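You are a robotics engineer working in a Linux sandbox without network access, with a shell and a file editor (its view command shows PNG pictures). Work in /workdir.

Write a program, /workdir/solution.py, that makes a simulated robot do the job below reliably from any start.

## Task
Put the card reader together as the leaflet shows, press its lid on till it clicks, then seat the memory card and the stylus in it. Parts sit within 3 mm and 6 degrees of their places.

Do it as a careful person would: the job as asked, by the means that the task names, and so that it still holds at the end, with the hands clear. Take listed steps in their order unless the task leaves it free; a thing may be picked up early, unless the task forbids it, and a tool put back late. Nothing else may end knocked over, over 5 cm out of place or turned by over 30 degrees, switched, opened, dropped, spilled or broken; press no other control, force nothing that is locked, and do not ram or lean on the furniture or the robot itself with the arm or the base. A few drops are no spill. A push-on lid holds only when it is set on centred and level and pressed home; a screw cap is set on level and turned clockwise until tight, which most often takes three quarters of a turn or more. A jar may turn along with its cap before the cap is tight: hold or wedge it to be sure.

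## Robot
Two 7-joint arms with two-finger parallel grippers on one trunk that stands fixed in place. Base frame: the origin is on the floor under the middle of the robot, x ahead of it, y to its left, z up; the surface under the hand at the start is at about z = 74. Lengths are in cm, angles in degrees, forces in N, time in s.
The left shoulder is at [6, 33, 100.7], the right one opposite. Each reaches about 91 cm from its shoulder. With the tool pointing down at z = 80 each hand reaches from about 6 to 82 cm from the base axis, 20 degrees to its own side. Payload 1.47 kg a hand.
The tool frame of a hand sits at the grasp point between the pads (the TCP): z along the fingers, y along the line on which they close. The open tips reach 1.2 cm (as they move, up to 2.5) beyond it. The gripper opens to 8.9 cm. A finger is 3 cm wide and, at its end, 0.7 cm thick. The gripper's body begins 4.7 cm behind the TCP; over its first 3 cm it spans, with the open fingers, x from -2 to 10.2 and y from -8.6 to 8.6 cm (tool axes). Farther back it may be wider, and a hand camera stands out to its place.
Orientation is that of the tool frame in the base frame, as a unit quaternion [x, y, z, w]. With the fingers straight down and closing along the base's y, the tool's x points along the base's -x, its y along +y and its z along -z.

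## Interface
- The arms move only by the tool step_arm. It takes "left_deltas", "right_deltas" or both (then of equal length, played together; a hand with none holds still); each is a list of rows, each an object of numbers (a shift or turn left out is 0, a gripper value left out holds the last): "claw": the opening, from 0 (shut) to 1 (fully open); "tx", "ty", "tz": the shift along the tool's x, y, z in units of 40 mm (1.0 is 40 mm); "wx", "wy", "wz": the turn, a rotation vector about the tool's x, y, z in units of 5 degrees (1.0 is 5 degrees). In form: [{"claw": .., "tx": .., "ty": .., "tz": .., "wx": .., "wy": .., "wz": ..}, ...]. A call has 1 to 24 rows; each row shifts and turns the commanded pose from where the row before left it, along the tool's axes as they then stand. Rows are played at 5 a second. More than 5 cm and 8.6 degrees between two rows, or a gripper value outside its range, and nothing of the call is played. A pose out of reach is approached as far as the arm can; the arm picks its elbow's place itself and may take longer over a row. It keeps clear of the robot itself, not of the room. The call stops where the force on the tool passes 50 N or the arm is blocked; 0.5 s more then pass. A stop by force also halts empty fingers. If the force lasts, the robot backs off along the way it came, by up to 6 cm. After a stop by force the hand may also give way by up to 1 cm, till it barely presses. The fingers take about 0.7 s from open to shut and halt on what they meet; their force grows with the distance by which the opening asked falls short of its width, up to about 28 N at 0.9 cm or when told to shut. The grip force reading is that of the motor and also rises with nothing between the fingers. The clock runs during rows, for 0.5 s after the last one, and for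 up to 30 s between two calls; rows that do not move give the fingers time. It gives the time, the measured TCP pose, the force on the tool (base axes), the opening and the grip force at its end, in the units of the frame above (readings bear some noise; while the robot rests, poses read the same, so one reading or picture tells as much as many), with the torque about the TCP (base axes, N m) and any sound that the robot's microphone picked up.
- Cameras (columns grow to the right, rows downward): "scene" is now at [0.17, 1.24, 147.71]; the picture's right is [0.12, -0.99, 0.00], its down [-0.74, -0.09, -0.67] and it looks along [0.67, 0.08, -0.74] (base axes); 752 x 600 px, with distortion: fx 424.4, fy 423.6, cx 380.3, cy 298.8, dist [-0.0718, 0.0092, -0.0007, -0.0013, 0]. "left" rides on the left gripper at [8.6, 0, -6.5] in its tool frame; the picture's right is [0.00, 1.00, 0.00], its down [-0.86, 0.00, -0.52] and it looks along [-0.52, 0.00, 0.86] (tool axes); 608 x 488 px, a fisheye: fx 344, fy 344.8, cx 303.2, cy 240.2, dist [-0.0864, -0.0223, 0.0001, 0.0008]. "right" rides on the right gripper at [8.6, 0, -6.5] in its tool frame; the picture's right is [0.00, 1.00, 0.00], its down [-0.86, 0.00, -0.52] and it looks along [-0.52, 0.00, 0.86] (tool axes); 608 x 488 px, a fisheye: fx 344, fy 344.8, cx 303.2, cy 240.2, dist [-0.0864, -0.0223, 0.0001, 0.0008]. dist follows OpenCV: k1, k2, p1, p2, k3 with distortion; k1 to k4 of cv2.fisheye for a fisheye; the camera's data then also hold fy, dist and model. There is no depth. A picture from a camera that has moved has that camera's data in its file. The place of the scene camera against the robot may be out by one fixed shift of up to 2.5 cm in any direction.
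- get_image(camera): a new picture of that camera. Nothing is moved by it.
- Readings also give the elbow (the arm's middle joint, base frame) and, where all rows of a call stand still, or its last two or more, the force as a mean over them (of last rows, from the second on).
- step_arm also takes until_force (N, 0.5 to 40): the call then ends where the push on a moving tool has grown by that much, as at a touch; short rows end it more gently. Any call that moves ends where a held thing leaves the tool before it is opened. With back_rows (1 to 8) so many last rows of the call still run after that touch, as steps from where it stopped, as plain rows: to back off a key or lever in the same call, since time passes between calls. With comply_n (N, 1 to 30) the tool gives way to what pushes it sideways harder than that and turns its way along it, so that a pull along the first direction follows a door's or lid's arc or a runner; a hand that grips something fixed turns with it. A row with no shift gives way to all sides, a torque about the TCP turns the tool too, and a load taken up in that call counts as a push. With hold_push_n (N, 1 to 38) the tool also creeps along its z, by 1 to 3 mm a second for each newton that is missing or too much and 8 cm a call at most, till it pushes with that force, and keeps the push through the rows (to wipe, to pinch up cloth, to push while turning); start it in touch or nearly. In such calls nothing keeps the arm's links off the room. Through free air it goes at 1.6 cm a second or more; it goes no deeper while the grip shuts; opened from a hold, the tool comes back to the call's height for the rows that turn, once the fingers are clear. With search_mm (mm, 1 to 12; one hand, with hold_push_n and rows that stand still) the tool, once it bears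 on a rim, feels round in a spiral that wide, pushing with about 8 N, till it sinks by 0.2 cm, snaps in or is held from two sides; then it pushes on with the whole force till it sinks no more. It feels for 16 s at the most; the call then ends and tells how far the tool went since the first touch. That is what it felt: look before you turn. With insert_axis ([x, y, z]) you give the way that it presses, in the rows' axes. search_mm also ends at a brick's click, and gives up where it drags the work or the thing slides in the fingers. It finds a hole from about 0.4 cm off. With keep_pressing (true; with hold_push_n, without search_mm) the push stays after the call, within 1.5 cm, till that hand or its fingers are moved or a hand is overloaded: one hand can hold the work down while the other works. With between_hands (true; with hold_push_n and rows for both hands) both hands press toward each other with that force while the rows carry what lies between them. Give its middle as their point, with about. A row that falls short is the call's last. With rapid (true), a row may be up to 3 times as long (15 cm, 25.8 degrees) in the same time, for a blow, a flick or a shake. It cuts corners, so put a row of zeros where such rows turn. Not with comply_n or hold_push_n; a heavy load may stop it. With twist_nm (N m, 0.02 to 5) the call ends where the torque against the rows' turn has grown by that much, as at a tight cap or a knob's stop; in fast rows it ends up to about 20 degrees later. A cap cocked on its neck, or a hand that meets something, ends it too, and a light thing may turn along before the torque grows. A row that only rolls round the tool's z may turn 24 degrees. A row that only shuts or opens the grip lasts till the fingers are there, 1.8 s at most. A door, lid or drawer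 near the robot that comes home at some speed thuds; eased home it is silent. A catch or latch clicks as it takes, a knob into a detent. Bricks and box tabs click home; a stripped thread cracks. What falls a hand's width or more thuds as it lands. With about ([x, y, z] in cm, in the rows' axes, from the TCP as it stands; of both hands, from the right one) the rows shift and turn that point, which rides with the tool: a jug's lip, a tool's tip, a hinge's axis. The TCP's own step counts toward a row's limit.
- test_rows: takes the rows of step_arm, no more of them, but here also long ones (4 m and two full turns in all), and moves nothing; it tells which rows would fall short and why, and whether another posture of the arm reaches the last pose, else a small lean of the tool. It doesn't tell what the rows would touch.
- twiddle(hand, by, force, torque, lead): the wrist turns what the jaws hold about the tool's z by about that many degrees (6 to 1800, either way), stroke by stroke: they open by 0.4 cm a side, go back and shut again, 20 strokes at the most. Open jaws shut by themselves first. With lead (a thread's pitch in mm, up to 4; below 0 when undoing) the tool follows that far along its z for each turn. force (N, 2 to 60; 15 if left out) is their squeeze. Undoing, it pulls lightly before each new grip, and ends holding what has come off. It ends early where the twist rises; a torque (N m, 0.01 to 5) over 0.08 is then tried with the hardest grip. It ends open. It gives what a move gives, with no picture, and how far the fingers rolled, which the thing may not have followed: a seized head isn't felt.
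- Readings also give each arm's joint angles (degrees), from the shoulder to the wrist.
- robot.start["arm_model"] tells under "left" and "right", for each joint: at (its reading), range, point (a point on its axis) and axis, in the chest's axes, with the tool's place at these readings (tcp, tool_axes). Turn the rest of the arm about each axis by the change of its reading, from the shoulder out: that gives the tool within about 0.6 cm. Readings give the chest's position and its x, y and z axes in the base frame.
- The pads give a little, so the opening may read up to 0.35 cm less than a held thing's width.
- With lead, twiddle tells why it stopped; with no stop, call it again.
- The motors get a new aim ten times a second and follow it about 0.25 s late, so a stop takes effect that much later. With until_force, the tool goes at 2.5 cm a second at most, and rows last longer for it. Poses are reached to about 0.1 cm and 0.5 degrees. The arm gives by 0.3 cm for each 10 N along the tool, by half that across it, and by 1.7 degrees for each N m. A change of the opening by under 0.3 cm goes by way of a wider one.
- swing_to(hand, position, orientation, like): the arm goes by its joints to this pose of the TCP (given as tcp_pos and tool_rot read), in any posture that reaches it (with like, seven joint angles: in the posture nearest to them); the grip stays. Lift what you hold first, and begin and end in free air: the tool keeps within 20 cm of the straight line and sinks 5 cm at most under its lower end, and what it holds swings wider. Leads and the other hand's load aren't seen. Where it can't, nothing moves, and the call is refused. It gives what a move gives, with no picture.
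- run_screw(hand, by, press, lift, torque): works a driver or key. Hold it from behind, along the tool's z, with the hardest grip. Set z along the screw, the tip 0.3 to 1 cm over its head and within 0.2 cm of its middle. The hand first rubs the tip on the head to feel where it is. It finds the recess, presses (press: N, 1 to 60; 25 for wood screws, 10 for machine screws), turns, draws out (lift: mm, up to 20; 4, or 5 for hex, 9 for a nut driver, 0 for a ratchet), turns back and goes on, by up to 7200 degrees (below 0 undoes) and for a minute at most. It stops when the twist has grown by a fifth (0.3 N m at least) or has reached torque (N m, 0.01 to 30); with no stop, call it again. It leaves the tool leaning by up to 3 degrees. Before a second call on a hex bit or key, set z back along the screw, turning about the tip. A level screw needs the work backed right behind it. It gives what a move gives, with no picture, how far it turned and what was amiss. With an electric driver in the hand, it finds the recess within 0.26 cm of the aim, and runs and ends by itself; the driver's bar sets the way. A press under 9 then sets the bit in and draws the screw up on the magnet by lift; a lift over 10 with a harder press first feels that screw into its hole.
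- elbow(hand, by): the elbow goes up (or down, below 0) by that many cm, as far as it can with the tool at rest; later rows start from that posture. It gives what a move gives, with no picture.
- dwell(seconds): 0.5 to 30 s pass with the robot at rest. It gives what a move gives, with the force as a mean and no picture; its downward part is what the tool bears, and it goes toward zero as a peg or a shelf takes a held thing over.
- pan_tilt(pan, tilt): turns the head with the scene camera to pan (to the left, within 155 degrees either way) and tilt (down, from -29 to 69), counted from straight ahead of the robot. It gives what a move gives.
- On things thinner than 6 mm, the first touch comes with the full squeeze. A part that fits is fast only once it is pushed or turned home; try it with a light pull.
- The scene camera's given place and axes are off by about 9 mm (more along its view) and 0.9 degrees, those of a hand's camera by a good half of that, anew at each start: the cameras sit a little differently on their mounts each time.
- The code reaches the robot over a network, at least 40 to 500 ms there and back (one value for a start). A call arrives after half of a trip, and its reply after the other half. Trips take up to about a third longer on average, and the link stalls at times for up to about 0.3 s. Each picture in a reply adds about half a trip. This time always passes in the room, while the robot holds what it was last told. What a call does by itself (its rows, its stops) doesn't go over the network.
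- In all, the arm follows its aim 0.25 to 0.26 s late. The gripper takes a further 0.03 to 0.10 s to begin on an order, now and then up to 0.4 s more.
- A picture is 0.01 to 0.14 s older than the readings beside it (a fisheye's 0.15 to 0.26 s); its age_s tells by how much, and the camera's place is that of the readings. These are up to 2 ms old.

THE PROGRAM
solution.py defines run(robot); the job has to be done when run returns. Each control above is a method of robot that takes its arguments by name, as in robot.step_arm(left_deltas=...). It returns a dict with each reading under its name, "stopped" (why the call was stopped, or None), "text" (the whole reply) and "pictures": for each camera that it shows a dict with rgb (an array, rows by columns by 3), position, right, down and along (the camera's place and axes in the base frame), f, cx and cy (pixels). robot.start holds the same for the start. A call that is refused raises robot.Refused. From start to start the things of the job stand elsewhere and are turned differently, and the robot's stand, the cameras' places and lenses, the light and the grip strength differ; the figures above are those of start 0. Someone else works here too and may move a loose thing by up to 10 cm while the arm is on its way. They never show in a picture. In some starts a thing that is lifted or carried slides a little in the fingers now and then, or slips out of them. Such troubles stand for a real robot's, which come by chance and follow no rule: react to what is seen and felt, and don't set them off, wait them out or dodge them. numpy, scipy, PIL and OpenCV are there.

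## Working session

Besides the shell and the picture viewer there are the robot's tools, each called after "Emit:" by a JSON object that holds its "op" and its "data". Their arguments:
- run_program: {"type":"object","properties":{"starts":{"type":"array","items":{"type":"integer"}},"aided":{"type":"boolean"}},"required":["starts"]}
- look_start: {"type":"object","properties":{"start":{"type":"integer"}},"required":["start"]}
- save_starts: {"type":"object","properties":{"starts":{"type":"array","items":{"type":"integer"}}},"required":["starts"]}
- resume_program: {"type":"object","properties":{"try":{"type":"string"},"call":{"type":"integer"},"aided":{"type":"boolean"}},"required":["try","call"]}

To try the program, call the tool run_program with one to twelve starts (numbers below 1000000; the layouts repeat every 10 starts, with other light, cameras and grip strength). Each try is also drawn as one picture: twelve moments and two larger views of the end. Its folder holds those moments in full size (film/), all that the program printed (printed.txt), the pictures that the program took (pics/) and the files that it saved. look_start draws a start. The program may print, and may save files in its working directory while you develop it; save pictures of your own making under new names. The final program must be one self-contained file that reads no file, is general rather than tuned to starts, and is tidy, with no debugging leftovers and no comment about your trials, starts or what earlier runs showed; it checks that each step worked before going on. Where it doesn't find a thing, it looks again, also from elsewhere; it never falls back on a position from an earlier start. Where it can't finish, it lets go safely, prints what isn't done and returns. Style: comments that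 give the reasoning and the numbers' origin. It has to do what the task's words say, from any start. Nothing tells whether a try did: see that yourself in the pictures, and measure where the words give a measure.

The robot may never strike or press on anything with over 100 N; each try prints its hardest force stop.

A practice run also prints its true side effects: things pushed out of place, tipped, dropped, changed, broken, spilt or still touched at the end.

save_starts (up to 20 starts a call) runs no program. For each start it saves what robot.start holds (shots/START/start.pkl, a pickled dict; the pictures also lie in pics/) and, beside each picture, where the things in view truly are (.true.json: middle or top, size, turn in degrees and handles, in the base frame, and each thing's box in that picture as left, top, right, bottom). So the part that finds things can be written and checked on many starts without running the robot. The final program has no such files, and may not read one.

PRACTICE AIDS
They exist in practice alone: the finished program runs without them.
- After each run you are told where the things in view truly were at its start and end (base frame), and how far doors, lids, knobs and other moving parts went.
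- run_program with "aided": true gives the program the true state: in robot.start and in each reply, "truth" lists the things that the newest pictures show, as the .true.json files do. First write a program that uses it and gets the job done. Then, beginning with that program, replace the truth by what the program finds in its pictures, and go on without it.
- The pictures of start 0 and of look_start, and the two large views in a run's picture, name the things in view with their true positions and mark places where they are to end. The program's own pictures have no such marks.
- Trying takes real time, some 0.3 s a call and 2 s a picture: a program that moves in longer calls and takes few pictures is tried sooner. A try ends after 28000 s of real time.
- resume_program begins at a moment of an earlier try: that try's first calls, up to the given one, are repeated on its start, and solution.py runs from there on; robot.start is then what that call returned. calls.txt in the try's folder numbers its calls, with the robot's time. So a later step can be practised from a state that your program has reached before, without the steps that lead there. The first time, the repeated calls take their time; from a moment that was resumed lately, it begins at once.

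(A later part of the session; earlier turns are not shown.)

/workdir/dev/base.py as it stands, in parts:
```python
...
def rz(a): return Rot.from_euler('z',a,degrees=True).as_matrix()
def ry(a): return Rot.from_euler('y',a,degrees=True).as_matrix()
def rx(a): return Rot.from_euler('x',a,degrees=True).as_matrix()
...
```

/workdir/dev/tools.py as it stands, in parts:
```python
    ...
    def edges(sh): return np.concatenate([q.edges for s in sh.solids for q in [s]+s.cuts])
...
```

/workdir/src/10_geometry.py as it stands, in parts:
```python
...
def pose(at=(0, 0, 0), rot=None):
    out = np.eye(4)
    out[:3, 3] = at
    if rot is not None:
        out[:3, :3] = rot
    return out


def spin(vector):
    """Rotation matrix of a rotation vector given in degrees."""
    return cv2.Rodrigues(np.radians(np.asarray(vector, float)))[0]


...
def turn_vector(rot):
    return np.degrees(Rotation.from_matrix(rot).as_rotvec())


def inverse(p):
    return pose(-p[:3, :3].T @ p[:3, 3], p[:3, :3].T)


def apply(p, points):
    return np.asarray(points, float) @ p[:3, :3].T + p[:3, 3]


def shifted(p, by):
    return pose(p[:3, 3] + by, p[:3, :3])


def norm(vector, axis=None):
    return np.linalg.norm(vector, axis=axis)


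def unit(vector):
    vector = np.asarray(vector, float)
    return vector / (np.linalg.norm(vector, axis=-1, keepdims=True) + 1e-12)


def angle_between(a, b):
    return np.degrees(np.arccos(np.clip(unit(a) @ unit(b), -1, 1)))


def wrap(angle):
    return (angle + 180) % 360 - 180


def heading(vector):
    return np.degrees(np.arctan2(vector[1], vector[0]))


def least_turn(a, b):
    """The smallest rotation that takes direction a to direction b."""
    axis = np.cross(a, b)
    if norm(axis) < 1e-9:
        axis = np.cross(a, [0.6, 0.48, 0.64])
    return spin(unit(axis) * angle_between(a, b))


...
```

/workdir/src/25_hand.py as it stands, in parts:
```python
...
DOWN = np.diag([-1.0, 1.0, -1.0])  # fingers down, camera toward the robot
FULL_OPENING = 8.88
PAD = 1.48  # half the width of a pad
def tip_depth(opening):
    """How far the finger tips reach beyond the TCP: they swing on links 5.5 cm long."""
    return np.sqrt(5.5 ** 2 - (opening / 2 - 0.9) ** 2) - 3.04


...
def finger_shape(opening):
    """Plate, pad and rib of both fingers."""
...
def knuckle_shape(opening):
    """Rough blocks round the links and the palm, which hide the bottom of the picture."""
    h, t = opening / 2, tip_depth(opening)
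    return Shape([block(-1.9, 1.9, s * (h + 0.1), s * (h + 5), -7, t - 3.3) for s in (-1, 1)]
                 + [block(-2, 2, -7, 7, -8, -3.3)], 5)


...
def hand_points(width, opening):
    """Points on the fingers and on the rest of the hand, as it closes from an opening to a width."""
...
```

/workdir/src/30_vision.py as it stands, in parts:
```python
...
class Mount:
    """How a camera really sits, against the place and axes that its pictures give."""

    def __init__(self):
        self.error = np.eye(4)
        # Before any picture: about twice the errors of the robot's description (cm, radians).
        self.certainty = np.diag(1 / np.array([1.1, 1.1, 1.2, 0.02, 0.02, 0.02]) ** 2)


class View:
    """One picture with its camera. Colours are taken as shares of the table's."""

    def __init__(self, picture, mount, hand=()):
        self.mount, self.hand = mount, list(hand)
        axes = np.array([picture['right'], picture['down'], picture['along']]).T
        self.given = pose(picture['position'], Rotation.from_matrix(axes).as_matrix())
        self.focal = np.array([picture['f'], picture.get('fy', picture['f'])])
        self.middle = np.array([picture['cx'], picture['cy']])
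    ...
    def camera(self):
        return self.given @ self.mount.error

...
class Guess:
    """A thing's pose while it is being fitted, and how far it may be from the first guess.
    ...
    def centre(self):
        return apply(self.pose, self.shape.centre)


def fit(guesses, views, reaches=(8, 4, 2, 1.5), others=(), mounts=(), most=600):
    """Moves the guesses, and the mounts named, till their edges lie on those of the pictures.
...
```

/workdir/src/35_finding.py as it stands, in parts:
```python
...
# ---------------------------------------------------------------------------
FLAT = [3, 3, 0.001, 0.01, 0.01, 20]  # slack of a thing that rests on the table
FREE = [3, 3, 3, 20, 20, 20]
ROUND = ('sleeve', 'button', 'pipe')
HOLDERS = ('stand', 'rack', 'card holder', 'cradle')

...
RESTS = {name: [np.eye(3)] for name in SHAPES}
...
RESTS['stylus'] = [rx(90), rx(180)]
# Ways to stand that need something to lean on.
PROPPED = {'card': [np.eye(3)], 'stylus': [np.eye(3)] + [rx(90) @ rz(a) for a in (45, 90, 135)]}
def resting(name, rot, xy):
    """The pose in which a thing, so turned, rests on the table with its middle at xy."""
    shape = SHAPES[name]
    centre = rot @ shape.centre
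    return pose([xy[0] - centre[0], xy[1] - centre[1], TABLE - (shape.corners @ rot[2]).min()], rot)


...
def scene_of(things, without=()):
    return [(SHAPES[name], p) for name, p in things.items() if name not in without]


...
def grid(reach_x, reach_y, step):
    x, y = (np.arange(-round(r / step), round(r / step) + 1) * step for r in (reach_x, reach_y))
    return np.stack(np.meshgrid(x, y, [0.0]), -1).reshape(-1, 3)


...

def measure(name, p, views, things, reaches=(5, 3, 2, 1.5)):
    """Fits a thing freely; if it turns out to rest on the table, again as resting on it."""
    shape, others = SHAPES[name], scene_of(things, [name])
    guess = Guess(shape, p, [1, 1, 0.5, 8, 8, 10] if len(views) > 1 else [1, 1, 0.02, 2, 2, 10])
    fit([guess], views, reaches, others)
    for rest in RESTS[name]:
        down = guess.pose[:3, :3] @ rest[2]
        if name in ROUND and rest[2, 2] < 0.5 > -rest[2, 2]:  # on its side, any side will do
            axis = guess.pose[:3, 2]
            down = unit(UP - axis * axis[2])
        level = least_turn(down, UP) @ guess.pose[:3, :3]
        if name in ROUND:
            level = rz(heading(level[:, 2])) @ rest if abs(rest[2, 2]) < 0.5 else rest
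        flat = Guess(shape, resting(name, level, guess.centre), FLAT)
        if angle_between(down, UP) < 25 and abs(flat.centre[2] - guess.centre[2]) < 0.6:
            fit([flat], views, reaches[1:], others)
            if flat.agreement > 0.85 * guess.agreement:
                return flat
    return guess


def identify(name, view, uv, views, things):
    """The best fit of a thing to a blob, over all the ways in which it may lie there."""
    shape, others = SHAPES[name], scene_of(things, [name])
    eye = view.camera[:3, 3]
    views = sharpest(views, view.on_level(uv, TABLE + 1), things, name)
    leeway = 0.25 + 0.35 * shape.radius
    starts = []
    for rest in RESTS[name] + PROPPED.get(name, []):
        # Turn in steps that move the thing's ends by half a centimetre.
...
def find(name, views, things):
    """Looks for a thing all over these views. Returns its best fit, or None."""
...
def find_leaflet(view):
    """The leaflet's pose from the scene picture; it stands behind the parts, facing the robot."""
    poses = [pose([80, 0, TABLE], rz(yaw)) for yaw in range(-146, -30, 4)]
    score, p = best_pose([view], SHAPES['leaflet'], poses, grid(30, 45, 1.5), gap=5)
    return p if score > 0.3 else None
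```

```bash
cd /workdir; sed -i 's/ - 3.04$/ - 2.95/' src/25_hand.py; sed -i 's/^FLAT = \[3, 3, 0.001, 0.01, 0.01, 20\]/FLAT = [3, 3, 0.1, 0.01, 0.01, 20]/' src/35_finding.py
cat > src/40_arm.py <<'E'


# ---------------------------------------------------------------------------
# Room for the hand, and the reach of the arm
# ---------------------------------------------------------------------------
class Relief:
    """The height of all that stands on the table, on a grid of 1 mm.

    It is kept three times, widened by 1.5, 4.5 and 10 mm: for the least room that a
    finger needs, for ample room, and for the coarser points on the hand's body.
    """
    CORNER, CELL, SIZE = np.array([10.0, -75.0]), 0.1, (1500, 1150)

    def __init__(self, things, without=()):
        layers = []
        for shape, p in scene_of(things, without):
            for solid in shape.solids:
                a, b = apply(p, solid.edges[:, 0]), apply(p, solid.edges[:, 1])
                points = np.vstack([a + share * (b - a) for share in np.linspace(0, 1, 25)])
                z = points[:, 2]
                levels = np.linspace(z.min(), z.max(), min(25, int(np.ptp(z) / 0.2) + 2))
                layers += [(top, cv2.convexHull(self.cells(points[z >= low])))
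                           for low, top in zip(levels, levels[1:])]
        heights = np.full(self.SIZE, TABLE, np.float32)
        for top, outline in sorted(layers, key=lambda layer: layer[0]):
            cv2.fillConvexPoly(heights, outline, top)
        self.tight, self.ample, self.wide = (
            cv2.dilate(heights, cv2.getStructuringElement(cv2.MORPH_ELLIPSE, (n, n)))
            for n in (3, 9, 21))

    def cells(self, points):
        cells = np.round((points[..., :2] - self.CORNER) / self.CELL).astype(np.int32)
        return np.clip(cells, 0, np.array(self.SIZE[::-1], np.int32) - 1)

    def room(self, heights, poses, points):
        """For each pose, how far the lowest of the points stays above what is under it."""
        least = np.zeros(len(poses))
        for i in range(0, len(poses), 500):
            some = poses[i:i + 500].astype(np.float32)
            world = points.astype(np.float32) @ some[:, :3, :3].transpose(0, 2, 1)
            world += some[:, None, :3, 3]
            cells = self.cells(world)
            least[i:i + 500] = (world[..., 2] - heights[cells[..., 1], cells[..., 0]]).min(1)
        return least


def posture(shoulder, poses):
    """Stretch (cm), wrist bend and wrist twist (degrees) and wrist height for tool poses.

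    From the arm's model: upper arm 29.8 cm, forearm 35.1 cm with its axis 12.7 degrees
    under it, and a wrist 24.7 cm behind the TCP and 7.6 cm beside the tool's axis. The
    elbow is taken to be straight above the line from shoulder to wrist.
    """
    x, z = poses[..., :3, 0], poses[..., :3, 2]
    behind = poses[..., :3, 3] - 24.7 * z - shoulder
    wrist = behind
    for _ in range(4):
        stretch = norm(wrist, -1)
        along = unit(wrist)
        under = unit(along * along[..., 2:] - UP)
        cosine = (stretch ** 2 + 35.1 ** 2 - 29.8 ** 2) / (2 * 35.1 * stretch)
        droop = (np.arccos(np.clip(cosine, -1, 1)) + np.radians(12.7))[..., None]
        forearm = along * np.cos(droop) + under * np.sin(droop)
        beside = unit(forearm - z * (forearm * z).sum(-1, keepdims=True))
        wrist = behind - 7.6 * beside
    bend = np.degrees(np.arccos(np.clip((forearm * z).sum(-1), -1, 1)))
    # A wrist above the tool's axis that has flipped over counts as bent the other way.
    bend *= np.where((np.cross(forearm, z) * np.cross(along, -UP)).sum(-1) < -0.1, -1, 1)
    twist = np.degrees(np.arctan2(-(np.cross(beside, x) * z).sum(-1), (beside * x).sum(-1)))
    return norm(wrist, -1), bend, twist, wrist[..., 2] + shoulder[2]


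def strain(shoulder, poses):
    """A cost for how near the arm is to its limits in these poses; beyond them it is infinite."""
    stretch, bend, twist, height = posture(shoulder, poses)
    # Straight, the arm spans 64.9 cm; the last joint stops at 175 degrees, and the arm's
    # own choice of elbow moves that by up to 20; at no bend the wrist locks.
    fine = (stretch < 64.0) & (np.abs(twist) < 158) & (bend > 20) & (bend < 150)
    fine &= (height > TABLE + 12) & (stretch > 25)
    cost = (np.maximum(stretch - 59, 0) / 5) ** 2 + (np.maximum(np.abs(twist) - 140, 0) / 25) ** 2
    return np.where(fine, cost + (np.maximum(45 - bend, 0) / 25) ** 2, np.inf)


def attitude(yaw, lean=(0, 0, 0)):
    """The tool turned by yaw about the vertical, then leant by a rotation vector."""
    return spin(lean) @ rz(yaw) @ DOWN


def yaw_and_lean(p):
    lean = least_turn(-UP, p[:3, 2])
    return heading(-lean.T @ p[:3, 0]), turn_vector(lean)


def line(a, b, step, turn_step=7.0):
    """Poses from a to b, evenly spaced."""
    shift, turn = b[:3, 3] - a[:3, 3], turn_vector(b[:3, :3] @ a[:3, :3].T)
    count = max(1, int(np.ceil(max(norm(shift) / step, norm(turn) / turn_step))))
    return [pose(a[:3, 3] + s * shift, spin(s * turn) @ a[:3, :3])
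            for s in np.arange(1, count + 1) / count]


class Trouble(Exception):
    """A step went wrong in a way that calls for a new look and a new plan."""


class Arm:
    """One arm with its gripper and camera."""

    def __init__(self, robot, side):
        self.robot, self.side = robot, side
        self.sign = 1 if side == 'left' else -1
        self.read(robot.start)
        self.aim = self.tcp.copy()  # rows add up on the commanded pose, which no reading gives
        axes = np.array(robot.start['chest axes'])
        self.shoulder = robot.start['chest position'] + robot.start['arm_model'][side]['point'][0] @ axes
        self.mount = Mount()
        given = View(robot.start['pictures'][side], self.mount).given
        self.camera_on_tool = pose((inverse(self.tcp) @ given)[:3, 3], ry(-31.05) @ rz(90))
        self.load = None  # the name of what it holds, and its pose in the tool's frame

    def read(self, reply):
        self.reply = reply
        self.tcp = pose(reply[f'{self.side}_tcp_pos'],
                        Rotation.from_quat(reply[f'{self.side}_tool_rot']).as_matrix())
        self.opening = float(np.clip(reply[f'{self.side}_grip_width'], 0, FULL_OPENING))
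        self.force = np.array(reply[f'{self.side}_wrist_force'])
        self.twist = self.sign * reply[f'{self.side}_joint angles'][6]

    def play(self, poses, opening=None, **options):
        """Goes through the poses, one a row. Returns why it was stopped, if it was."""
        for first in range(0, len(poses), 24):
            rows = []
            for p in poses[first:first + 24]:
                step = inverse(self.aim) @ p
                values = np.r_[step[:3, 3] / 4, turn_vector(step[:3, :3]) / 5]
                rows.append(dict(zip(('tx', 'ty', 'tz', 'wx', 'wy', 'wz'), values.tolist())))
                if opening is not None:
                    rows[-1]['claw'] = float(np.clip(opening / FULL_OPENING, 0, 1))
                self.aim = p
            self.read(self.robot.step_arm(**{f'{self.side}_deltas': rows}, **options))
            astray = (norm(self.tcp[:3, 3] - self.aim[:3, 3]) > 1.0
                      or norm(turn_vector(self.tcp[:3, :3].T @ self.aim[:3, :3])) > 4)
            if self.reply['stopped'] or astray or 'hold_push_n' in options:
                self.aim = self.tcp.copy()
            if self.reply['stopped'] or astray and 'hold_push_n' not in options:
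                return self.reply['stopped'] or 'fell short'
        return None

    def move(self, target, step=1.0, **options):
        return self.play(line(self.aim, target, step), **options)

    def grip(self, opening):
        self.play([self.aim] * 3, opening)

    def travel(self, target, relief, opening=None):
        """Up, across and down to a pose, just high enough to clear everything by 1.5 cm."""
        (yaw0, lean0), (yaw1, lean1) = yaw_and_lean(self.aim), yaw_and_lean(target)
        start, end = self.aim[:3, 3], target[:3, 3]
        # Turn the way round that keeps the last joint off its stop.
        swing = heading(end - self.shoulder) - heading(start - self.shoulder)
        turn = posture(self.shoulder, target)[2] - self.twist + swing
        turn += wrap(yaw1 - yaw0 - turn)
        pace = 3.0 if self.load else 4.2
        count = int(max(norm(end - start) / pace, (abs(turn) + norm(lean1 - lean0)) / 7.5)) + 1

        def across(shares):
            return np.array([pose(start + s * (end - start), attitude(yaw0 + s * turn,
                                                                      lean0 + s * (lean1 - lean0)))
                             for s in shares])

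        widths = sorted([self.opening, self.opening if opening is None else opening])
        points = np.vstack(hand_points(*np.round(widths, 1)))
        if self.load:
            points = np.vstack([points, apply(self.load[1], SHAPES[self.load[0]].points[::3])])
        fine = across(np.linspace(0, 1, 5 * count + 1))
        needed = fine[:, 2, 3] + 1.5 - relief.room(relief.wide, fine, points)
        # A straight slope will do where it is clear all along; else the way is level.
        lift = np.max(needed - fine[:, 2, 3])
        path = across(np.arange(count + 1) / count)
        if lift > 0:
            path[:, 2, 3] = np.maximum(path[:, 2, 3], needed.max())
        poses = line(self.aim, path[0], 2.5) + list(path[1:]) + line(path[-1], target, 1.5)
        stopped = self.play(poses, opening)
        if stopped:
            raise Trouble(f'the {self.side} arm did not arrive: {stopped}')

    def look(self):
        """A picture from the hand's camera, with the fingers marked as hiding part of it."""
        view = View(self.robot.get_image(camera=self.side)['pictures'][self.side], self.mount)
        view.tool = view.given @ inverse(self.camera_on_tool)
        opening = round(self.opening, 2)
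        view.hand = [(finger_shape(opening), view.tool), (knuckle_shape(opening), view.tool)]
        return view


def calibrate(views):
    """Finds how a hand's camera really sits, from its open fingers in these views."""
    for reach in (40, 30, 20, 12, 8, 4, 2, 2):
        for view in views:
            hand, view.hand = view.hand, []
            fingers = Guess(hand[0][0], hand[0][1], [0.001] * 6)
            fit([fingers], [view], (reach,), mounts=[view.mount])
            view.hand = hand
    return fingers.agreement
E
cat > src/50_grasps.py <<'E'


# ---------------------------------------------------------------------------
# Grasps, and plans that lead from where a part lies to where it belongs
# ---------------------------------------------------------------------------
# Pairs of faces to hold a part by: their middle, the axis across them, the width between
# them, their half sizes, and by how many degrees the fingers may come off the part's top.
ACROSS = {'x': rz(90), 'y': np.eye(3), 'z': rx(90)}
FACES = {
    'shell': [((0, 0, 0.8), 'y', 5.0, (2.0, 0.4), 45)],
    'board': [((-0.2, 1.2, 0.95), 'y', 0.78, (1.5, 0.63), 45),
              ((-0.2, 1.2, 0.95), 'x', 3.0, (0.39, 0.63), 45)],
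    'battery': [((0, 0, 0.9), 'y', 2.8, (1.2, 0.9), 180), ((0, 0, 0.9), 'x', 2.4, (1.4, 0.9), 180),
                ((0, 0, 0.9), 'z', 1.8, (1.2, 1.4), 180)],
    'sleeve': [((0, 0, 1.4), 'y', 1.1, (0, 1.4), 180)],
    'button': [((0, 0, 1.05), 'y', 1.28, (0, 1.05), 180)],
    'pipe': [((0, 0, 1.17), 'y', 0.98, (0, 1.17), 180)],
    'lid': [((0, 0, 1.6), 'y', 5.6, (2.0, 0.8), 45)],
    'card': [((0, 0, 1.6), 'y', 0.21, (1.2, 1.6), 45), ((0, 0, 1.6), 'x', 2.4, (0.1, 1.6), 105)],
    'stylus': [((0, 0, 6.1), 'y', 2.1, (1.04, 0.78), 120), ((0, 0, 6.1), 'x', 2.68, (0.75, 0.78), 120),
               ((0, 0, 4.35), 'y', 1.4, (0.62, 0.6), 105), ((0, 0, 4.35), 'x', 1.4, (0.62, 0.6), 105)],
}
GAP = 0.35  # between each pad and the part before the fingers close

# Turns that leave a part the same, as far as the leaflet shows.
SYMMETRIES = {name: [np.eye(4)] for name in FACES}
SYMMETRIES.update({name: [pose(rot=rz(a)) for a in range(0, 360, 15)] for name in ROUND})
SYMMETRIES.update({name: [np.eye(4), pose(rot=rz(180))] for name in ('battery', 'stylus')})


class Grasps:
    """The ways to hold a part: the tool's pose in the part's frame, the width and a cost."""

    def __init__(self, name):
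        shape = SHAPES[name]
        found = []
        for middle, axis, width, (a, b), slant in FACES[name]:
            frame = pose(middle, ACROSS[axis])
            face = np.unique(np.stack(np.meshgrid(np.linspace(-a, a, 21), [0.0], np.linspace(-b, b, 21)),
                                      -1).reshape(-1, 3), axis=0)
            beside = apply(inverse(frame), np.vstack([shape.points, shape.corners]))
            beside = beside[np.abs(beside[:, 1]) > width / 2 + 0.04]
            tip = tip_depth(width)
            for angle in range(-slant, min(slant + 1, 180), 15):
                rot = ry(angle) @ DOWN
                flat, rest = face @ rot, beside @ rot
                for aside, depth in itertools.product(np.arange(-5, 6) * 0.4, np.arange(0.4, 2.3, 0.2)):
                    at = np.array([aside, 0, flat[:, 2].min() + depth - tip])
                    cost = self.cost(flat - at, rest - at, width)
                    if np.isfinite(cost):
                        found += [(frame @ pose(rot @ at, rot @ rz(flip)), width, cost + 0.1 * abs(aside))
                                  for flip in ((0,) if name in ROUND else (0, 180))]
        self.poses, self.widths, self.costs = (np.array(column) for column in zip(*found))

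    @staticmethod
    def cost(face, rest, width):
        """A grasp is the better, the deeper and longer the face lies between the pads."""
        tip, h = tip_depth(width), width / 2 + GAP
        x, y, z = np.abs(rest[:, 0]), np.abs(rest[:, 1]), rest[:, 2]
        if ((x < 1.62) & (y < h + 0.84) & (z < tip + 0.1)
                | (x < 0.85) & (y < h + 1.52) & (z < tip - 0.86) | (x < 2) & (z < tip - 3.6)).any():
            return np.inf
        inside = np.minimum(PAD - np.abs(face[:, 0]), tip - face[:, 2])
        if inside.max() < 0.2:
            return np.inf
        span = norm(np.ptp(face[inside > 0.05], axis=0))
        return 0.8 / min(inside.max(), 1.2) + 1.0 / np.clip(span, 0.1, 2.0)


grasps_of = functools.lru_cache(None)(Grasps)


def grasp_costs(name, p, arms, relief, allowed=None):
    """For each arm and grasp: the least cost of holding a part that lies at p, and the tool's pose.

    allowed(arm, tool poses, width) may rule out more of them.
    """
    grasps, turns = grasps_of(name), np.array(SYMMETRIES[name])
    tools = ((p @ turns)[:, None] @ grasps.poses).reshape(-1, 4, 4)
    widths = np.tile(grasps.widths, len(turns))
    tilt = np.degrees(np.arccos(np.clip(-tools[:, 2, 2], -1, 1)))
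    roll = np.degrees(np.arcsin(np.clip(np.abs(tools[:, 2, 1]), 0, 1)))
    # The finger tips' lowest corner is a quick first test against the table.
    lowest = (tools[:, 2, 3] + tip_depth(widths) * tools[:, 2, 2] - 1.52 * np.abs(tools[:, 2, 0]))
    costs = np.full((len(arms), len(tools)), np.inf)
    for width in np.unique(widths):
        some = np.flatnonzero((widths == width) & (tilt < 68) & (roll < 30) & (lowest > TABLE + 0.08))
        cost = np.array([strain(arm.shoulder, tools[some]) for arm in arms])
        cost += (tilt[some] / 40) ** 2 + (roll[some] / 20) ** 2
        tips, body = hand_points(width, width + 2 * GAP)
        for heights, points, need, price in ((relief.wide, body, 0.8, np.inf),
                                             (relief.tight, tips, 0.08, np.inf),
                                             (relief.ample, tips, 0.25, 0.6)):
            left = np.flatnonzero(np.isfinite(cost).any(0))
            cost[:, left[relief.room(heights, tools[some[left]], points) < need]] += price
        if allowed:
            for row, arm in zip(cost, arms):
                left = np.flatnonzero(np.isfinite(row))
                row[left[~allowed(arm, tools[some[left]], width)]] = np.inf
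        costs[:, some] = cost
    costs = costs.reshape(len(arms), len(turns), -1)
    tools = tools.reshape(len(turns), -1, 4, 4)
    return costs.min(1), tools[costs.argmin(1), np.arange(tools.shape[1])]


class Move:
    """One pick and set-down: the arm, the width held, the tool's two poses and the part's last."""

    def __init__(self, name, arms, here, there):
        grasps = grasps_of(name)
        total = here[0] + there[0] + grasps.costs
        k, g = np.unravel_index(total.argmin(), total.shape)
        self.cost = total[k, g] + 2.0  # each move more is a chance more to drop the part
        self.arm, self.width = arms[k], grasps.widths[g]
        self.pick, self.drop = here[1][k, g], there[1][k, g]
        self.goal = self.drop @ inverse(grasps.poses[g])
        self.final = False


def plan(name, p, goals, spot, arms, relief, allowed=None):
    """The first move of the cheapest way from p to one of the goals, or None.

    Where no one grasp serves at both ends, the way leads through one or two
    rests on the table at the free spot.
    """
    here = grasp_costs(name, p, arms, relief)
    ends = [grasp_costs(name, goal, arms, relief, allowed) for goal in goals]

    def finish(start):
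        return min((Move(name, arms, start, end) for end in ends), key=lambda move: move.cost)

    best = finish(here)
    best.final = True
    if best.cost < 8:
        return best
    rests = [resting(name, rz(yaw) @ rest, spot) for rest in RESTS[name] for yaw in range(0, 360, 30)
             if yaw == 0 or name not in ROUND or rest[2, 2] < 0.5]
    rests = [grasp_costs(name, rest, arms, relief) for rest in rests]
    to_go = [finish(rest).cost for rest in rests]
    to_go = [min([cost] + [Move(name, arms, rest, other).cost + more
                           for other, more in zip(rests, to_go) if more < cost - 2])
             for rest, cost in zip(rests, to_go)]
    for rest, more in zip(rests, to_go):
        move = Move(name, arms, here, rest)
        move.cost += more
        best = min(best, move, key=lambda m: m.cost)
    return best if np.isfinite(best.cost) else None
E
cat > dev/t7.py <<'E'
from tools import *
# check posture() against the joint readings of earlier runs
import glob
for f in ['runs/004_start6/log.pkl','runs/003_start7/log.pkl']:
    L=pickle.load(open(f,'rb'))
    for k,r in L.items():
        if 'fing' in k: continue
        side=list(r['pictures'])[0];r=r['reading'];sg=1 if side=='left' else -1
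        T=pose(r[side+'_tcp_pos'],Rotation.from_quat(r[side+'_tool_rot']).as_matrix())
        st,b,tw,h=posture(np.array([6,33*sg,100.7]),T);j=r[side+'_joint angles']
        print(k,side[0],'st %.1f bend %.0f/%.0f twist %.0f/%.0f h %.0f j5 %.0f'%(st,b,j[5],tw,sg*j[6],h,j[4]),end=' | ')
for n in FACES:
    t0=time.time();g=grasps_of(n);print(n,len(g.poses),round(time.time()-t0,2),g.costs.min())
E
python dev/t7.py
```

```text
Traceback (most recent call last):
  File "/workdir/dev/t7.py", line 8, in <module>
    side=list(r['pictures'])[0];r=r['reading'];sg=1 if side=='left' else -1
                                  ~^^^^^^^^^^^
KeyError: 'reading'
```

```bash
cd /workdir; sed -i "s/if 'fing' in k: continue/if 'fing' in k or 'reading' not in r: continue/" dev/t7.py; python dev/t7.py
```

```text
shell 276 0.05 1.8333333333333333
board 730 0.13 1.4332228464890862
battery 14992 1.33 1.1666666666666667
sleeve 2112 0.29 1.1666666666666667
button 2140 0.27 1.1666666666666667
pipe 2116 0.27 1.1666666666666667
lid 1364 0.12 1.1666666666666667
card 4196 0.37 1.1666666666666667
stylus 5248 0.62 1.1666666666666667
```

```bash
cd /workdir; python - <<'E'
s=open('src/35_finding.py').read()
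a=s.index('def measure(');b=s.index('def identify(')
s=s[:a]+'''def measure(name, p, views, things, reaches=(5, 3, 2, 1.5)):
    """Fits a thing freely; if it turns out to rest on the table, again as resting on it."""
    shape, others = SHAPES[name], scene_of(things, [name])
    guess = Guess(shape, p, [1, 1, 0.5, 8, 8, 10] if len(views) > 1 else [1, 1, 0.1, 2, 2, 10])
    fit([guess], views, reaches, others)
    rot = guess.pose[:3, :3]
    if name in ROUND and abs(rot[2, 2]) < 0.5:  # on its side, any side is as good as another
        rot = rot @ rz(heading(-rot[2]))
    for rest in RESTS[name]:
        for turn in SYMMETRIES.get(name, [np.eye(4)]):
            top = rot @ turn[:3, :3] @ rest[2]
            flat = Guess(shape, resting(name, least_turn(top, UP) @ rot, guess.centre), FLAT)
            if angle_between(top, UP) < 6 and abs(flat.centre[2] - guess.centre[2]) < 0.3:
                fit([flat], views, reaches[1:], others)
                return flat if flat.agreement > 0.85 * guess.agreement else guess
    return guess


'''+s[b:]
s=s.replace("HOLDERS = ('stand', 'rack', 'card holder', 'cradle')","HOLDERS = ('stand', 'rack', 'cradle', 'card holder')")
s=s.replace('''# Ways to stand that need''','''# Turns that leave a part the same, as far as the leaflet shows.
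SYMMETRIES = {name: [np.eye(4)] for name in SHAPES}
SYMMETRIES.update({name: [pose(rot=rz(a)) for a in range(0, 360, 15)] for name in ROUND})
SYMMETRIES.update({name: [np.eye(4), pose(rot=rz(180))] for name in ('battery', 'stylus')})
# Ways to stand that need''').replace("SYMMETRIES.get(name, [np.eye(4)])","SYMMETRIES[name]")
open('src/35_finding.py','w').write(s)
s=open('src/50_grasps.py').read()
a=s.index('# Turns that leave');b=s.index('class Grasps')
s=s[:a].rstrip()+'\n\n\n'+s[b:]
open('src/50_grasps.py','w').write(s)
E
cat > src/60_job.py <<'E'


# ---------------------------------------------------------------------------
# The job
# ---------------------------------------------------------------------------
# In the leaflet's order: the part that takes each one up, its place there, and how far
# above that place it first meets something.
SEATS = {
    'board': ('shell', (-1.4, 0, 0.7), 0.6),
    'battery': ('shell', (2.9, -0.8, 0.3), 0.9),
    'sleeve': ('shell', (*SLEEVE_AT, 0.3), 0.58),
    'button': ('board', (-1.3, -0.8, 0.55), 0.56),
    'pipe': ('board', (0.8, -0.9, 0.16), 0.64),
    'lid': ('shell', (0, 0, 0.3), 0.95),
    'card': ('lid', (*CARD_AT, 0.56), 1.84),
    'stylus': ('lid', (*SLEEVE_AT, 0.0), 2.8),
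}
SEARCH_ORDER = HOLDERS + ('lid', 'battery', 'board', 'button', 'pipe', 'card', 'sleeve', 'stylus',
                          'shell')


def raised(p, by):
    return shifted(p, by * UP)


def drawn_back(tool, by):
    return shifted(tool, -by * tool[:3, 2])


def nearest_alike(name, p, like):
    """Of the poses that look the same as p, the one that is turned least against another."""
    if name in ROUND:
        return pose(p[:3, 3], least_turn(like[:3, 2], p[:3, 2]) @ like[:3, :3])
    return max((p @ turn for turn in SYMMETRIES[name]),
               key=lambda q: np.trace(q[:3, :3].T @ like[:3, :3]))


class Job:
    def __init__(self, robot):
        self.robot = robot
        self.arms = [Arm(robot, 'left'), Arm(robot, 'right')]
        self.things = {}  # the pose of each thing, as last seen
        self.seated = []

    def other(self, arm):
        return self.arms[1 - self.arms.index(arm)]

    def relief(self, *without):
        return Relief(self.things, without)

    def park(self, arm):
        """Out to the side and up, clear of the other arm and of the scene camera's view."""
        place = pose([34, 44 * arm.sign, TABLE + 24], attitude(110 * arm.sign))
        if norm(arm.aim[:3, 3] - place[:3, 3]) > 2:
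            arm.travel(place, self.relief())

    def survey(self):
        for arm in self.arms:
            self.park(arm)
        scene = View(self.robot.get_image(camera='scene')['pictures']['scene'], Mount())
        self.things['leaflet'] = find_leaflet(scene)
        views = []
        for arm in self.arms:
            own = []
            for x, y, lean in ((42, 30, 15), (44, 10, 15), (62, 10, 22), (62, 32, 22)):
                at = [x, arm.sign * y + 4, TABLE + 17]
                arm.travel(pose(at, attitude(180, [0, -lean, 0])), self.relief(), FULL_OPENING)
                arm.play([arm.aim])
                own.append(arm.look())
            self.park(arm)
            calibrate(own[:2])
            views += own
        leaflet = Guess(SHAPES['leaflet'], self.things['leaflet'], FLAT)
        fit([leaflet], views, (25, 12, 6, 3))
        self.things['leaflet'] = leaflet.pose
        for name in SEARCH_ORDER:
            guess = find(name, views, self.things)
            if guess:
                self.things[name] = guess.pose

    def free_spot(self, without, wish=(46, 0)):
        spots = grid(8, 16, 1.0) + [50, 0, TABLE]
        points = np.vstack([apply(p, shape.points[::5]) for shape, p in scene_of(self.things, without)])
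        room = np.array([norm(points[:, :2] - spot[:2], 1).min() for spot in spots])
        return spots[np.argmin(norm(spots[:, :2] - wish, 1) + 4 * np.maximum(12 - room, 0))]

    def pick(self, name, move):
        arm = move.arm
        self.park(self.other(arm))
        relief = self.relief()
        planned = self.things[name]
        above = raised(drawn_back(move.pick, 2.0), 2.5)
        aside = np.array([shifted(above, above[:3, :3] @ by + 2 * UP)
                          for by in ([0, 6, 0], [0, -6, 0], [6, 0, 0], [-6, 0, 0])])
        opening = move.width + 2 * GAP
        cost = strain(arm.shoulder, aside) + [0, 0, 0.3, 0.3]
        cost[relief.room(relief.wide, aside, np.vstack(hand_points(opening, opening))) < 1] = np.inf
        views = []
        for p in ([aside[cost.argmin()]] if np.isfinite(cost.min()) else []) + [above]:
            arm.travel(p, relief, opening)
            arm.play([arm.aim])
            views.append(arm.look())
        guess = measure(name, planned, views, self.things, (12, 6, 3, 2, 1.5))
        if guess.agreement < 0.35:
            raise Trouble(f'the {name} is not where it was')
        found = self.things[name] = nearest_alike(name, guess.pose, planned)
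        to_reading = inverse(views[-1].tool) @ arm.tcp
        grasp = found @ inverse(planned) @ move.pick
        arm.move(drawn_back(grasp @ to_reading, 2.0))
        if arm.move(grasp @ to_reading, 0.35, until_force=4):
            raise Trouble(f'the fingers met something on their way to the {name}')
        arm.grip(0)
        arm.load = (name, inverse(move.pick) @ planned)
        if abs(arm.opening + 0.15 - move.width) > 0.35:
            raise Trouble(f'the fingers missed the {name}')
        arm.move(raised(arm.aim, 1.5), 0.4)
        arm.play([arm.aim])
        view = arm.look()
        held = Guess(SHAPES[name], view.tool @ arm.load[1], [0.3, 0.05, 0.1, 1, 3, 1], view.tool[:3, :3])
        fit([held], [view], (6, 3, 2, 1.5), scene_of(self.things, [name]))
        arm.load = (name, inverse(view.tool) @ held.pose)
        return held

    def release(self, arm, width):
        name, in_hand = arm.load
        self.things[name] = arm.tcp @ in_hand
        arm.grip(width + 2 * GAP)
        arm.load = None
        back = drawn_back(arm.aim, 2.0)
        arm.play(line(arm.aim, back, 0.4) + line(back, raised(back, 2.5), 1.0) + [raised(back, 2.5)])

    def set_down(self, name, move):
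        arm = move.arm
        tool = move.goal @ inverse(arm.load[1])
        arm.travel(raised(tool, 1.5), self.relief(name))
        arm.move(raised(tool, -0.5), 0.2, until_force=2.5)
        self.release(arm, move.width)
        self.things[name] = measure(name, self.things[name], [arm.look()], self.things).pose

    def watch(self, arm, point):
        """Sets the idle hand's camera 24 cm to its own side of a point, looking down on it aslant."""
        rot = rz(-90 * arm.sign) @ ry(-32) @ DOWN
        camera = pose([0, 0, 0], rot) @ arm.camera_on_tool
        place = pose(point - 24 * camera[:3, 2] - camera[:3, 3], rot)
        arm.travel(place, self.relief(), FULL_OPENING)

    def sight(self, name, arm, reaches):
        """Measures the held part and the part that takes it up, with both hands' cameras at once."""
        host = SEATS[name][0]
        own, side = arm.look(), self.other(arm).look()
        side.hand += own.hand
        # The two arms' ideas of the room differ by a few millimetres; the fit takes that out.
        side.mount = Mount(side.mount.error, 0.25, 0.3)
        held = Guess(SHAPES[name], own.tool @ arm.load[1], [0.3, 0.1, 0.3, 1, 4, 1.5], own.tool[:3, :3])
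        names = [host] + ['shell'] * (host == 'board')
        hosts = [Guess(SHAPES[n], self.things[n], [0.5, 0.5, 0.2, 0.3, 0.3, 5]) for n in names]
        fit([held] + hosts, [own, side], reaches, scene_of(self.things, names + [name]), [side.mount])
        change = hosts[0].pose @ inverse(self.things[host])
        for n in self.seated:
            self.things[n] = change @ self.things[n]
        for n, guess in zip(names, hosts):
            self.things[n] = guess.pose
        arm.load = (name, inverse(own.tool) @ held.pose)
        seat = nearest_alike(name, self.things[host] @ pose(SEATS[name][1]), held.pose)
        return held, hosts[0], seat


def on_own_side(arm, tools, width):
    """True where the hand leaves room beside it for the other one to watch."""
    body = hand_points(width, width + 2 * GAP)[1]
    return (arm.sign * body @ tools[:, 1, :3].T).min(0) > -8
E
python - <<'E'
s=open('/workdir/src/30_vision.py').read()
a=s.index("    def __init__(self):\n        self.error");b=s.index("class View")
s=s[:a]+'''    def __init__(self, error=np.eye(4), shift=1.1, turn=1.2):
        # Before any picture, it may be out by twice what the robot's description says.
        self.error = error.copy()
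        self.certainty = np.diag(1 / np.repeat([shift, np.radians(turn)], 3) ** 2)


'''+s[b:]
open('/workdir/src/30_vision.py','w').write(s)
E
cat > dev/debug.py <<'E'


# ======================= development only =======================
import pickle, traceback
np.set_printoptions(precision=2, suppress=True, linewidth=170)
LOG = []
def note(*a):
    print(*a); LOG.append(('note', ' '.join(str(x) for x in a)))
def pstr(p): return '%s y%.1f t%.1f' % (p[:3, 3], heading(p[:3, 0]), angle_between(p[:3, 2], UP))
def dstr(a, b):
    d = inverse(a) @ b
    return 'mm%s deg%s' % (np.round(10 * d[:3, 3], 1), np.round(turn_vector(d[:3, :3]), 1))
class Tap:
    def __init__(s, robot): s.r = robot; s.start = robot.start; s.Refused = robot.Refused; s.n = 0; s.truth = {}
    def __getattr__(s, k):
        f = getattr(s.r, k)
        def call(**kw):
            r = f(**kw); s.n += 1
            for t in r.get('truth') or []: s.truth[t['name']] = t
            LOG.append(('call', s.n, k, {a: (b if not a.endswith('deltas') else len(b)) for a, b in kw.items()}, {a: b for a, b in r.items() if a not in ('pictures', 'truth')}))
            return r
        return call
_look = Arm.look
def look(s):
    v = _look(s); v.n = s.robot.n; v.side = s.side
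    LOG.append(('view', v, {k: p.copy() for k, p in JOB[0].things.items()}, s.load))
    return v
Arm.look = look
JOB = []
def dump():
    out = []
    for e in LOG:
        if e[0] == 'view':
            v = e[1]
            pic = dict(rgb=cv2.imencode('.png', v.rgb)[1], given=v.given, tool=v.tool, error=v.mount.error, focal=v.focal, middle=v.middle, dist=v.dist, n=v.n, side=v.side,
                       hand=[(float(np.abs(s.corners[:, 1]).max()), p) for s, p in v.hand[::2]])
            out.append(('view', pic, e[2], e[3]))
        else: out.append(e)
    pickle.dump(out, open('log.pkl', 'wb'))
E
cat > dev/x1.py <<'E'
def xinsert(job, name):
    host, at, entry = SEATS[name]
    goal = job.things[host] @ pose(at)
    t0 = time.time()
    move = plan(name, job.things[name], [goal], job.free_spot([name]), job.arms, job.relief(name), on_own_side)
    note(name, 'plan', move.arm.side, move.final, round(move.cost, 1), 'w', move.width, 'pick', pstr(move.pick), 'drop', pstr(move.drop), round(time.time() - t0, 1))
    arm = move.arm
    held = job.pick(name, move)
    note(' held', round(held.agreement, 2), 'open', arm.opening, dstr(inverse(move.drop) @ move.goal, arm.load[1]))
    if not move.final:
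        job.set_down(name, move); note(' set down', pstr(job.things[name])); return xinsert(job, name)
    relief = job.relief(name)
    arm.travel(raised(move.goal @ inverse(arm.load[1]), 4.2 if name in ('lid', 'stylus') else 3.2), relief)
    job.watch(job.other(arm), goal[:3, 3] + UP * entry)
    for k in range(4):
        held, h, seat = job.sight(name, arm, (8, 4, 2, 1.5) if k == 0 else (3, 2, 1.5))
        note(' sight', job.robot.n, dstr(seat, held.pose), 'agr %.2f %.2f' % (held.agreement, h.agreement), 'sd', np.sqrt(np.diag(held.spread))[:3] * 10)
        off = (inverse(seat) @ held.pose)[:3, 3]
        if k and norm(off[:2]) < 0.03 or k == 3: break
        target = raised(seat, entry + 0.25) @ inverse(held.pose) @ arm.tcp
        arm.aim = shifted(arm.aim, 0.7 * (arm.tcp[:3, 3] - arm.aim[:3, 3]) * (k > 0))
        arm.play(line(arm.aim, raised(target, 0.5), 0.5) + line(raised(target, 0.5), target, 0.15) + [target])
        note('   landed', (arm.tcp[:3, 3] - target[:3, 3]) * 10)
    z0 = arm.tcp[2, 3] - off[2]; xy = arm.tcp[:2, 3].copy()
    st = arm.move(raised(arm.aim, -off[2] - 0.4), 0.1, until_force=3)
    note(' down', bool(st), 'left mm %.1f' % (10 * (arm.tcp[2, 3] - z0)), 'drift', (arm.tcp[:2, 3] - xy) * 10, 'F', arm.force)
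    held, h, seat = job.sight(name, arm, (3, 2, 1.5)); note(' sight', job.robot.n, dstr(seat, held.pose), 'agr %.2f %.2f' % (held.agreement, h.agreement))
    if arm.tcp[2, 3] - z0 > 0.25 and name != 'lid':
        arm.play([arm.aim] * 3, hold_push_n=6, search_mm=2.0)
        note(' search', arm.reply['text'][:330].replace('\n', '|'))
        note(' left mm %.1f' % (10 * (arm.tcp[2, 3] - z0)), 'drift', (arm.tcp[:2, 3] - xy) * 10)
    else:
        for f in ((6, 12, 25) if name == 'lid' else (5,)):
            arm.play([arm.aim] * 8, hold_push_n=f)
            note(' push', f, 'left mm %.1f' % (10 * (arm.tcp[2, 3] - z0)), arm.force, {k: v for k, v in arm.reply.items() if 'sound' in k or 'hear' in k})
    held, h, seat = job.sight(name, arm, (3, 2, 1.5)); note(' sight', job.robot.n, dstr(seat, held.pose), 'agr %.2f %.2f' % (held.agreement, h.agreement))
    job.release(arm, move.width)
    job.things[name] = held.pose
    job.seated.append(name)
    arm.look(); job.other(arm).look()

def run(robot):
    job = Job(Tap(robot)); JOB.append(job)
    try:
        job.survey()
        note(job.robot.test_rows(left_deltas=[dict(tx=-20, wz=3)])['text'])
        note({k: pstr(p) for k, p in job.things.items()})
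        spot = job.free_spot(['shell'])
        move = plan('shell', job.things['shell'], [pose(spot, rz(a)) for a in (0, 180)], spot, job.arms, job.relief('shell'))
        note('shell', move.arm.side, move.cost, pstr(move.pick), pstr(move.goal))
        held = job.pick('shell', move); note(' held', held.agreement, move.arm.opening)
        job.set_down('shell', move); note(' set', pstr(job.things['shell']))
        job.seated.append('shell')
        for name in SEATS:
            xinsert(job, name)
    except Exception:
        note(traceback.format_exc()[-900:])
    dump()
E
cat > dev/build.sh <<'E'
#!/bin/bash
cd /workdir; cat src/*.py "$@" > solution.py; python -c "import solution" && rm -rf __pycache__
E
chmod +x dev/build.sh; dev/build.sh dev/debug.py dev/x1.py
cat > dev/t8.py <<'E'
from tools import *
class A: 
    def __init__(s,side): s.side=side;s.sign=1 if side=='left' else -1;s.shoulder=np.array([6,33*s.sign,100.7])
arms=[A('left'),A('right')]
for s in map(int,sys.argv[1].split(',')):
    job=Job.__new__(Job);job.things=T=pickle.load(open(f'dev/things{s}.pkl','rb'))
    for n in T:
        if T[n][2,3]<74: T[n][2,3]=74
    spot=job.free_spot(['shell']);print('==',s,spot)
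    T['shell0']=T['shell'];p0=T.pop('shell0');T['shell']=pose(spot)
    for n,(host,at,e) in SEATS.items():
        t0=time.time();goal=T[host]@pose(at);p=T[n]
        for k in range(4):
            m=plan(n,p,[goal],job.free_spot([n]),arms,Relief(T,[n]),on_own_side)
            if m is None: print(n,'NO PLAN');break
            G=inverse(m.goal)@m.drop
            print(n,m.arm.side,m.final,'%.1f'%m.cost,m.width,'tip',apply(G,[0,0,tip_depth(m.width)]),'tilt %.0f %.0f'%(angle_between(m.pick[:3,2],-UP),angle_between(m.drop[:3,2],-UP)),'yaw %.0f'%yaw_and_lean(m.drop)[0],'%.1fs'%(time.time()-t0))
            p=m.goal
            if m.final: break
        T[n]=goal
E
python dev/t8.py 7,8
```

```text
== 7 [46.  0. 74.]
board left True 4.4 0.78 tip [-1.36   1.2    1.257] tilt 15 15 yaw -180 0.4s
battery left True 3.9 2.4 tip [0.  0.  1.2] tilt 0 0 yaw -90 2.0s
sleeve right True 4.5 1.1 tip [0.8 0.  1. ] tilt 1 0 yaw 90 2.9s
button left True 4.2 1.28 tip [0.821 0.    1.078] tilt 15 15 yaw -120 2.9s
pipe right True 5.0 0.98 tip [-0.8   0.    1.34] tilt 0 0 yaw 135 2.1s
lid right True 3.3 5.6 tip [0.  0.  1.2] tilt 0 0 yaw 180 0.8s
card right True 4.0 0.21 tip [0. 0. 2.] tilt 0 0 yaw -0 1.4s
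stylus NO PLAN
== 8 [44. -2. 74.]
board left True 3.8 0.78 tip [-1.4   1.2   0.78] tilt 0 0 yaw -0 0.2s
battery left True 4.1 2.4 tip [0.  0.8 1.2] tilt 0 0 yaw -90 0.7s
sleeve right True 4.5 1.1 tip [0.8 0.  1. ] tilt 1 0 yaw 90 2.7s
button left True 3.8 1.28 tip [0.4 0.  0.9] tilt 1 0 yaw -90 2.6s
pipe NO PLAN
lid right True 3.3 5.6 tip [0.  0.  1.2] tilt 0 0 yaw 180 0.6s
card right True 4.6 0.21 tip [0. 0. 2.] tilt 18 0 yaw 180 0.7s
stylus left True 10.1 2.68 tip [ 0.    -1.264  5.89 ] tilt 53 30 yaw -90 2.1s
```

```bash
cd /workdir; python - <<'E'
s=open('src/50_grasps.py').read()
s=s.replace("""((0, 0, 4.35), 'x', 1.4, (0.62, 0.6), 105)],""","""((0, 0, 4.35), 'x', 1.4, (0.62, 0.6), 105),
               ((0, 0, 3.45), 'z', 6.9, (0.2, 0.2), 180)],""")
open('src/50_grasps.py','w').write(s)
E
python dev/t8.py 7 | tail -3; dev/build.sh dev/debug.py dev/x1.py
```

```text
card right True 4.0 0.21 tip [0. 0. 2.] tilt 0 0 yaw -0 1.0s
stylus right False 13.6 6.9 tip [0.41 0.09 3.45] tilt 30 30 yaw 120 3.6s
stylus left True 6.2 2.68 tip [ 0.    -0.482  6.016] tilt 45 45 yaw -90 4.4s
```

Emit:
{"op": "run_program", "data": {"starts": [7]}}

```text
start 7: the program ran to its end; ended at 615 s after 311 calls; force stops 0; side effects: none; picture: runs/006_start7/film.png
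truly, at the start (base frame, cm): reader shell middle [44.7, -11.9, 74.6], turned 78.0 degrees; circuit board middle [70.4, 5.5, 74.8], turned -146.0 degrees; battery pack middle [58.3, 6.6, 74.9], turned 120.0 degrees; brass sleeve middle [67.4, -4.6, 75.4], turned 93.0 degrees; red button middle [72.7, 11.3, 75.1], turned 18.0 degrees; light pipe middle [58.7, -6.4, 75.2], turned 32.0 degrees; memory card middle [72.0, -13.5, 76.0], turned -90.0 degrees; reader stylus tool middle [85.6, -24.5, 75.0], turned 28.0 degrees; reader lid middle [50.9, 16.5, 75.2], turned -72.0 degrees
truly, at the end (base frame, cm): reader shell middle [46.4, -0.4, 74.6], turned 3.0 degrees; circuit board middle [45.0, -0.4, 75.5], turned 3.0 degrees; brass sleeve middle [49.2, 1.3, 75.7], turned 171.0 degrees; red button middle [43.7, -1.3, 76.4], turned -95.0 degrees; light pipe middle [45.8, -1.3, 76.1], turned 59.0 degrees; memory card middle [44.5, 6.4, 74.1], turned 4.0 degrees; reader stylus tool middle [85.6, -24.5, 75.0], turned 28.0 degrees; reader lid middle [46.4, -0.4, 75.9], turned 3.0 degrees
r 0.42 0.54
 push 5 left mm 1.4 [-1.1  0.6  5.6] {}
 sight 230 mm[-0.4 -0.5  0.7] deg[-1.3  0.5  0. ] agr 0.42 0.53
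lid plan right True 3.3 w 5.6 pick [51.1  16.6  77.19] y-71.6 t180.0 drop [46.59 -0.28 77.44] y3.5 t179.7 0.6
 held 0.65 open 5.61 mm[0.4 0.1 2.6] deg[0.1 0.3 0.1]
 sight 252 mm[-0.1  2.1 38.7] deg[ 0.   0.6 -0.1] agr 0.72 0.39 sd [0.14 0.07 0.12]
   landed [-3.24  1.22 -1.95]
 sight 255 mm[-3.5  1.1  9.8] deg[-0.   0.8  0.9] agr 0.78 0.38 sd [0.12 0.06 0.11]
   landed [-1.    1.72 -1.16]
 sight 258 mm[-1.1  1.7 11. ] deg[-0.   0.5 -0.4] agr 0.79 0.45 sd [0.12 0.06 0.11]
   landed [-0.54 -0.29 -0.08]
 sight 261 mm[-0.7 -0.2 11.5] deg[-0.1  0.5 -0.4] agr 0.79 0.37 sd [0.12 0.06 0.11]
 down True left mm 8.5 drift [0.6 0.4] F [0.8 0.1 0.5]
 sight 264 mm[-0.2  0.   8.6] deg[-0.   0.4 -0.1] agr 0.79 0.48
 push 6 left mm 8.1 [ 0.3 -0.6  6.7] {}
 push 12 left mm 7.3 [-0.8 -1.3 11.1] {}
 push 25 left mm -5.1 [-1.7 -1.  19.5] {}
 sight 269 mm[ 1.6  2.4 -5.5] deg[-0.3  0.6 -0.3] agr 0.08 0.56
card plan right True 4.4 w 0.21 pick [ 72.14 -13.52  78.91] y-89.0 t175.3 drop [44.94  1.31 79.08] y2.0 t179.2 1.2
 held 0.49 open 0.19 mm[-0.2 -0.1  0. ] deg[ 0.  -0.  -0.1]
 sight 292 mm[ 0.5 -0.1 26.3] deg[ 0.2  0.6 -0.2] agr 0.67 0.26 sd [0.48 0.32 1.2 ]
   landed [ 0.92 -1.53 -0.49]
 sight 295 mm[ 0.5 -0.7 19.5] deg[ 0.2  0.2 -0.8] agr 0.53 0.29 sd [0.49 0.25 2.86]
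   landed [-0.34  0.4   0.36]
 sight 298 mm[-1.6  0.3 23.3] deg[-0.   1.7 -0.7] agr 0.78 0.23 sd [0.54 0.3  1.27]
   landed [0.13 0.05 1.44]
 sight 301 mm[-0.3  0.4 22.3] deg[ 0.3  0.2 -0.3] agr 0.72 0.26 sd [0.6  0.31 1.01]
 down True left mm 22.4 drift [-0.2  0. ] F [0.2 0.4 1.6]
 sight 304 mm[-0.2  0.4 22.4] deg[ 0.4 -0.2 -0.3] agr 0.61 0.25
 search time_s: 607.7|left_tcp_pos: [44.62, 11.88, 85.73]|left_tool_rot: [0.683, 0.677, -0.192, 0.195]|left_wrist_force: [-0.1, 1.0, 0.2]|left_mean force: [0.01, -0.06, -0.08]|left_ft_torque: [-0.03, -0.04, -0.01]|left_grip_width: 8.9|left_finger_force: 0.1|left_joint angles: [1.7, 0.8, 16.9, 140.2, 50.6, 39.8, 67.9]|left_elbow: [11.3, 
 left mm 21.6 drift [ 0.1 -0.6]
 sight 307 mm[ 0.3  0.3 21. ] deg[0.7 0.2 0.3] agr 0.79 0.23
Traceback (most recent call last):
  File "solution.py", line 1403, in run
    xinsert(job, name)
    ~~~~~~~^^^^^^^^^^^
  File "solution.py", line 1353, in xinsert
    move = plan(name, job.things[name], [goal], job.free_spot([name]), job.arms, job.relief(name), on_own_side)
                      ~~~~~~~~~~^^^^^^
KeyError: 'stylus'
```

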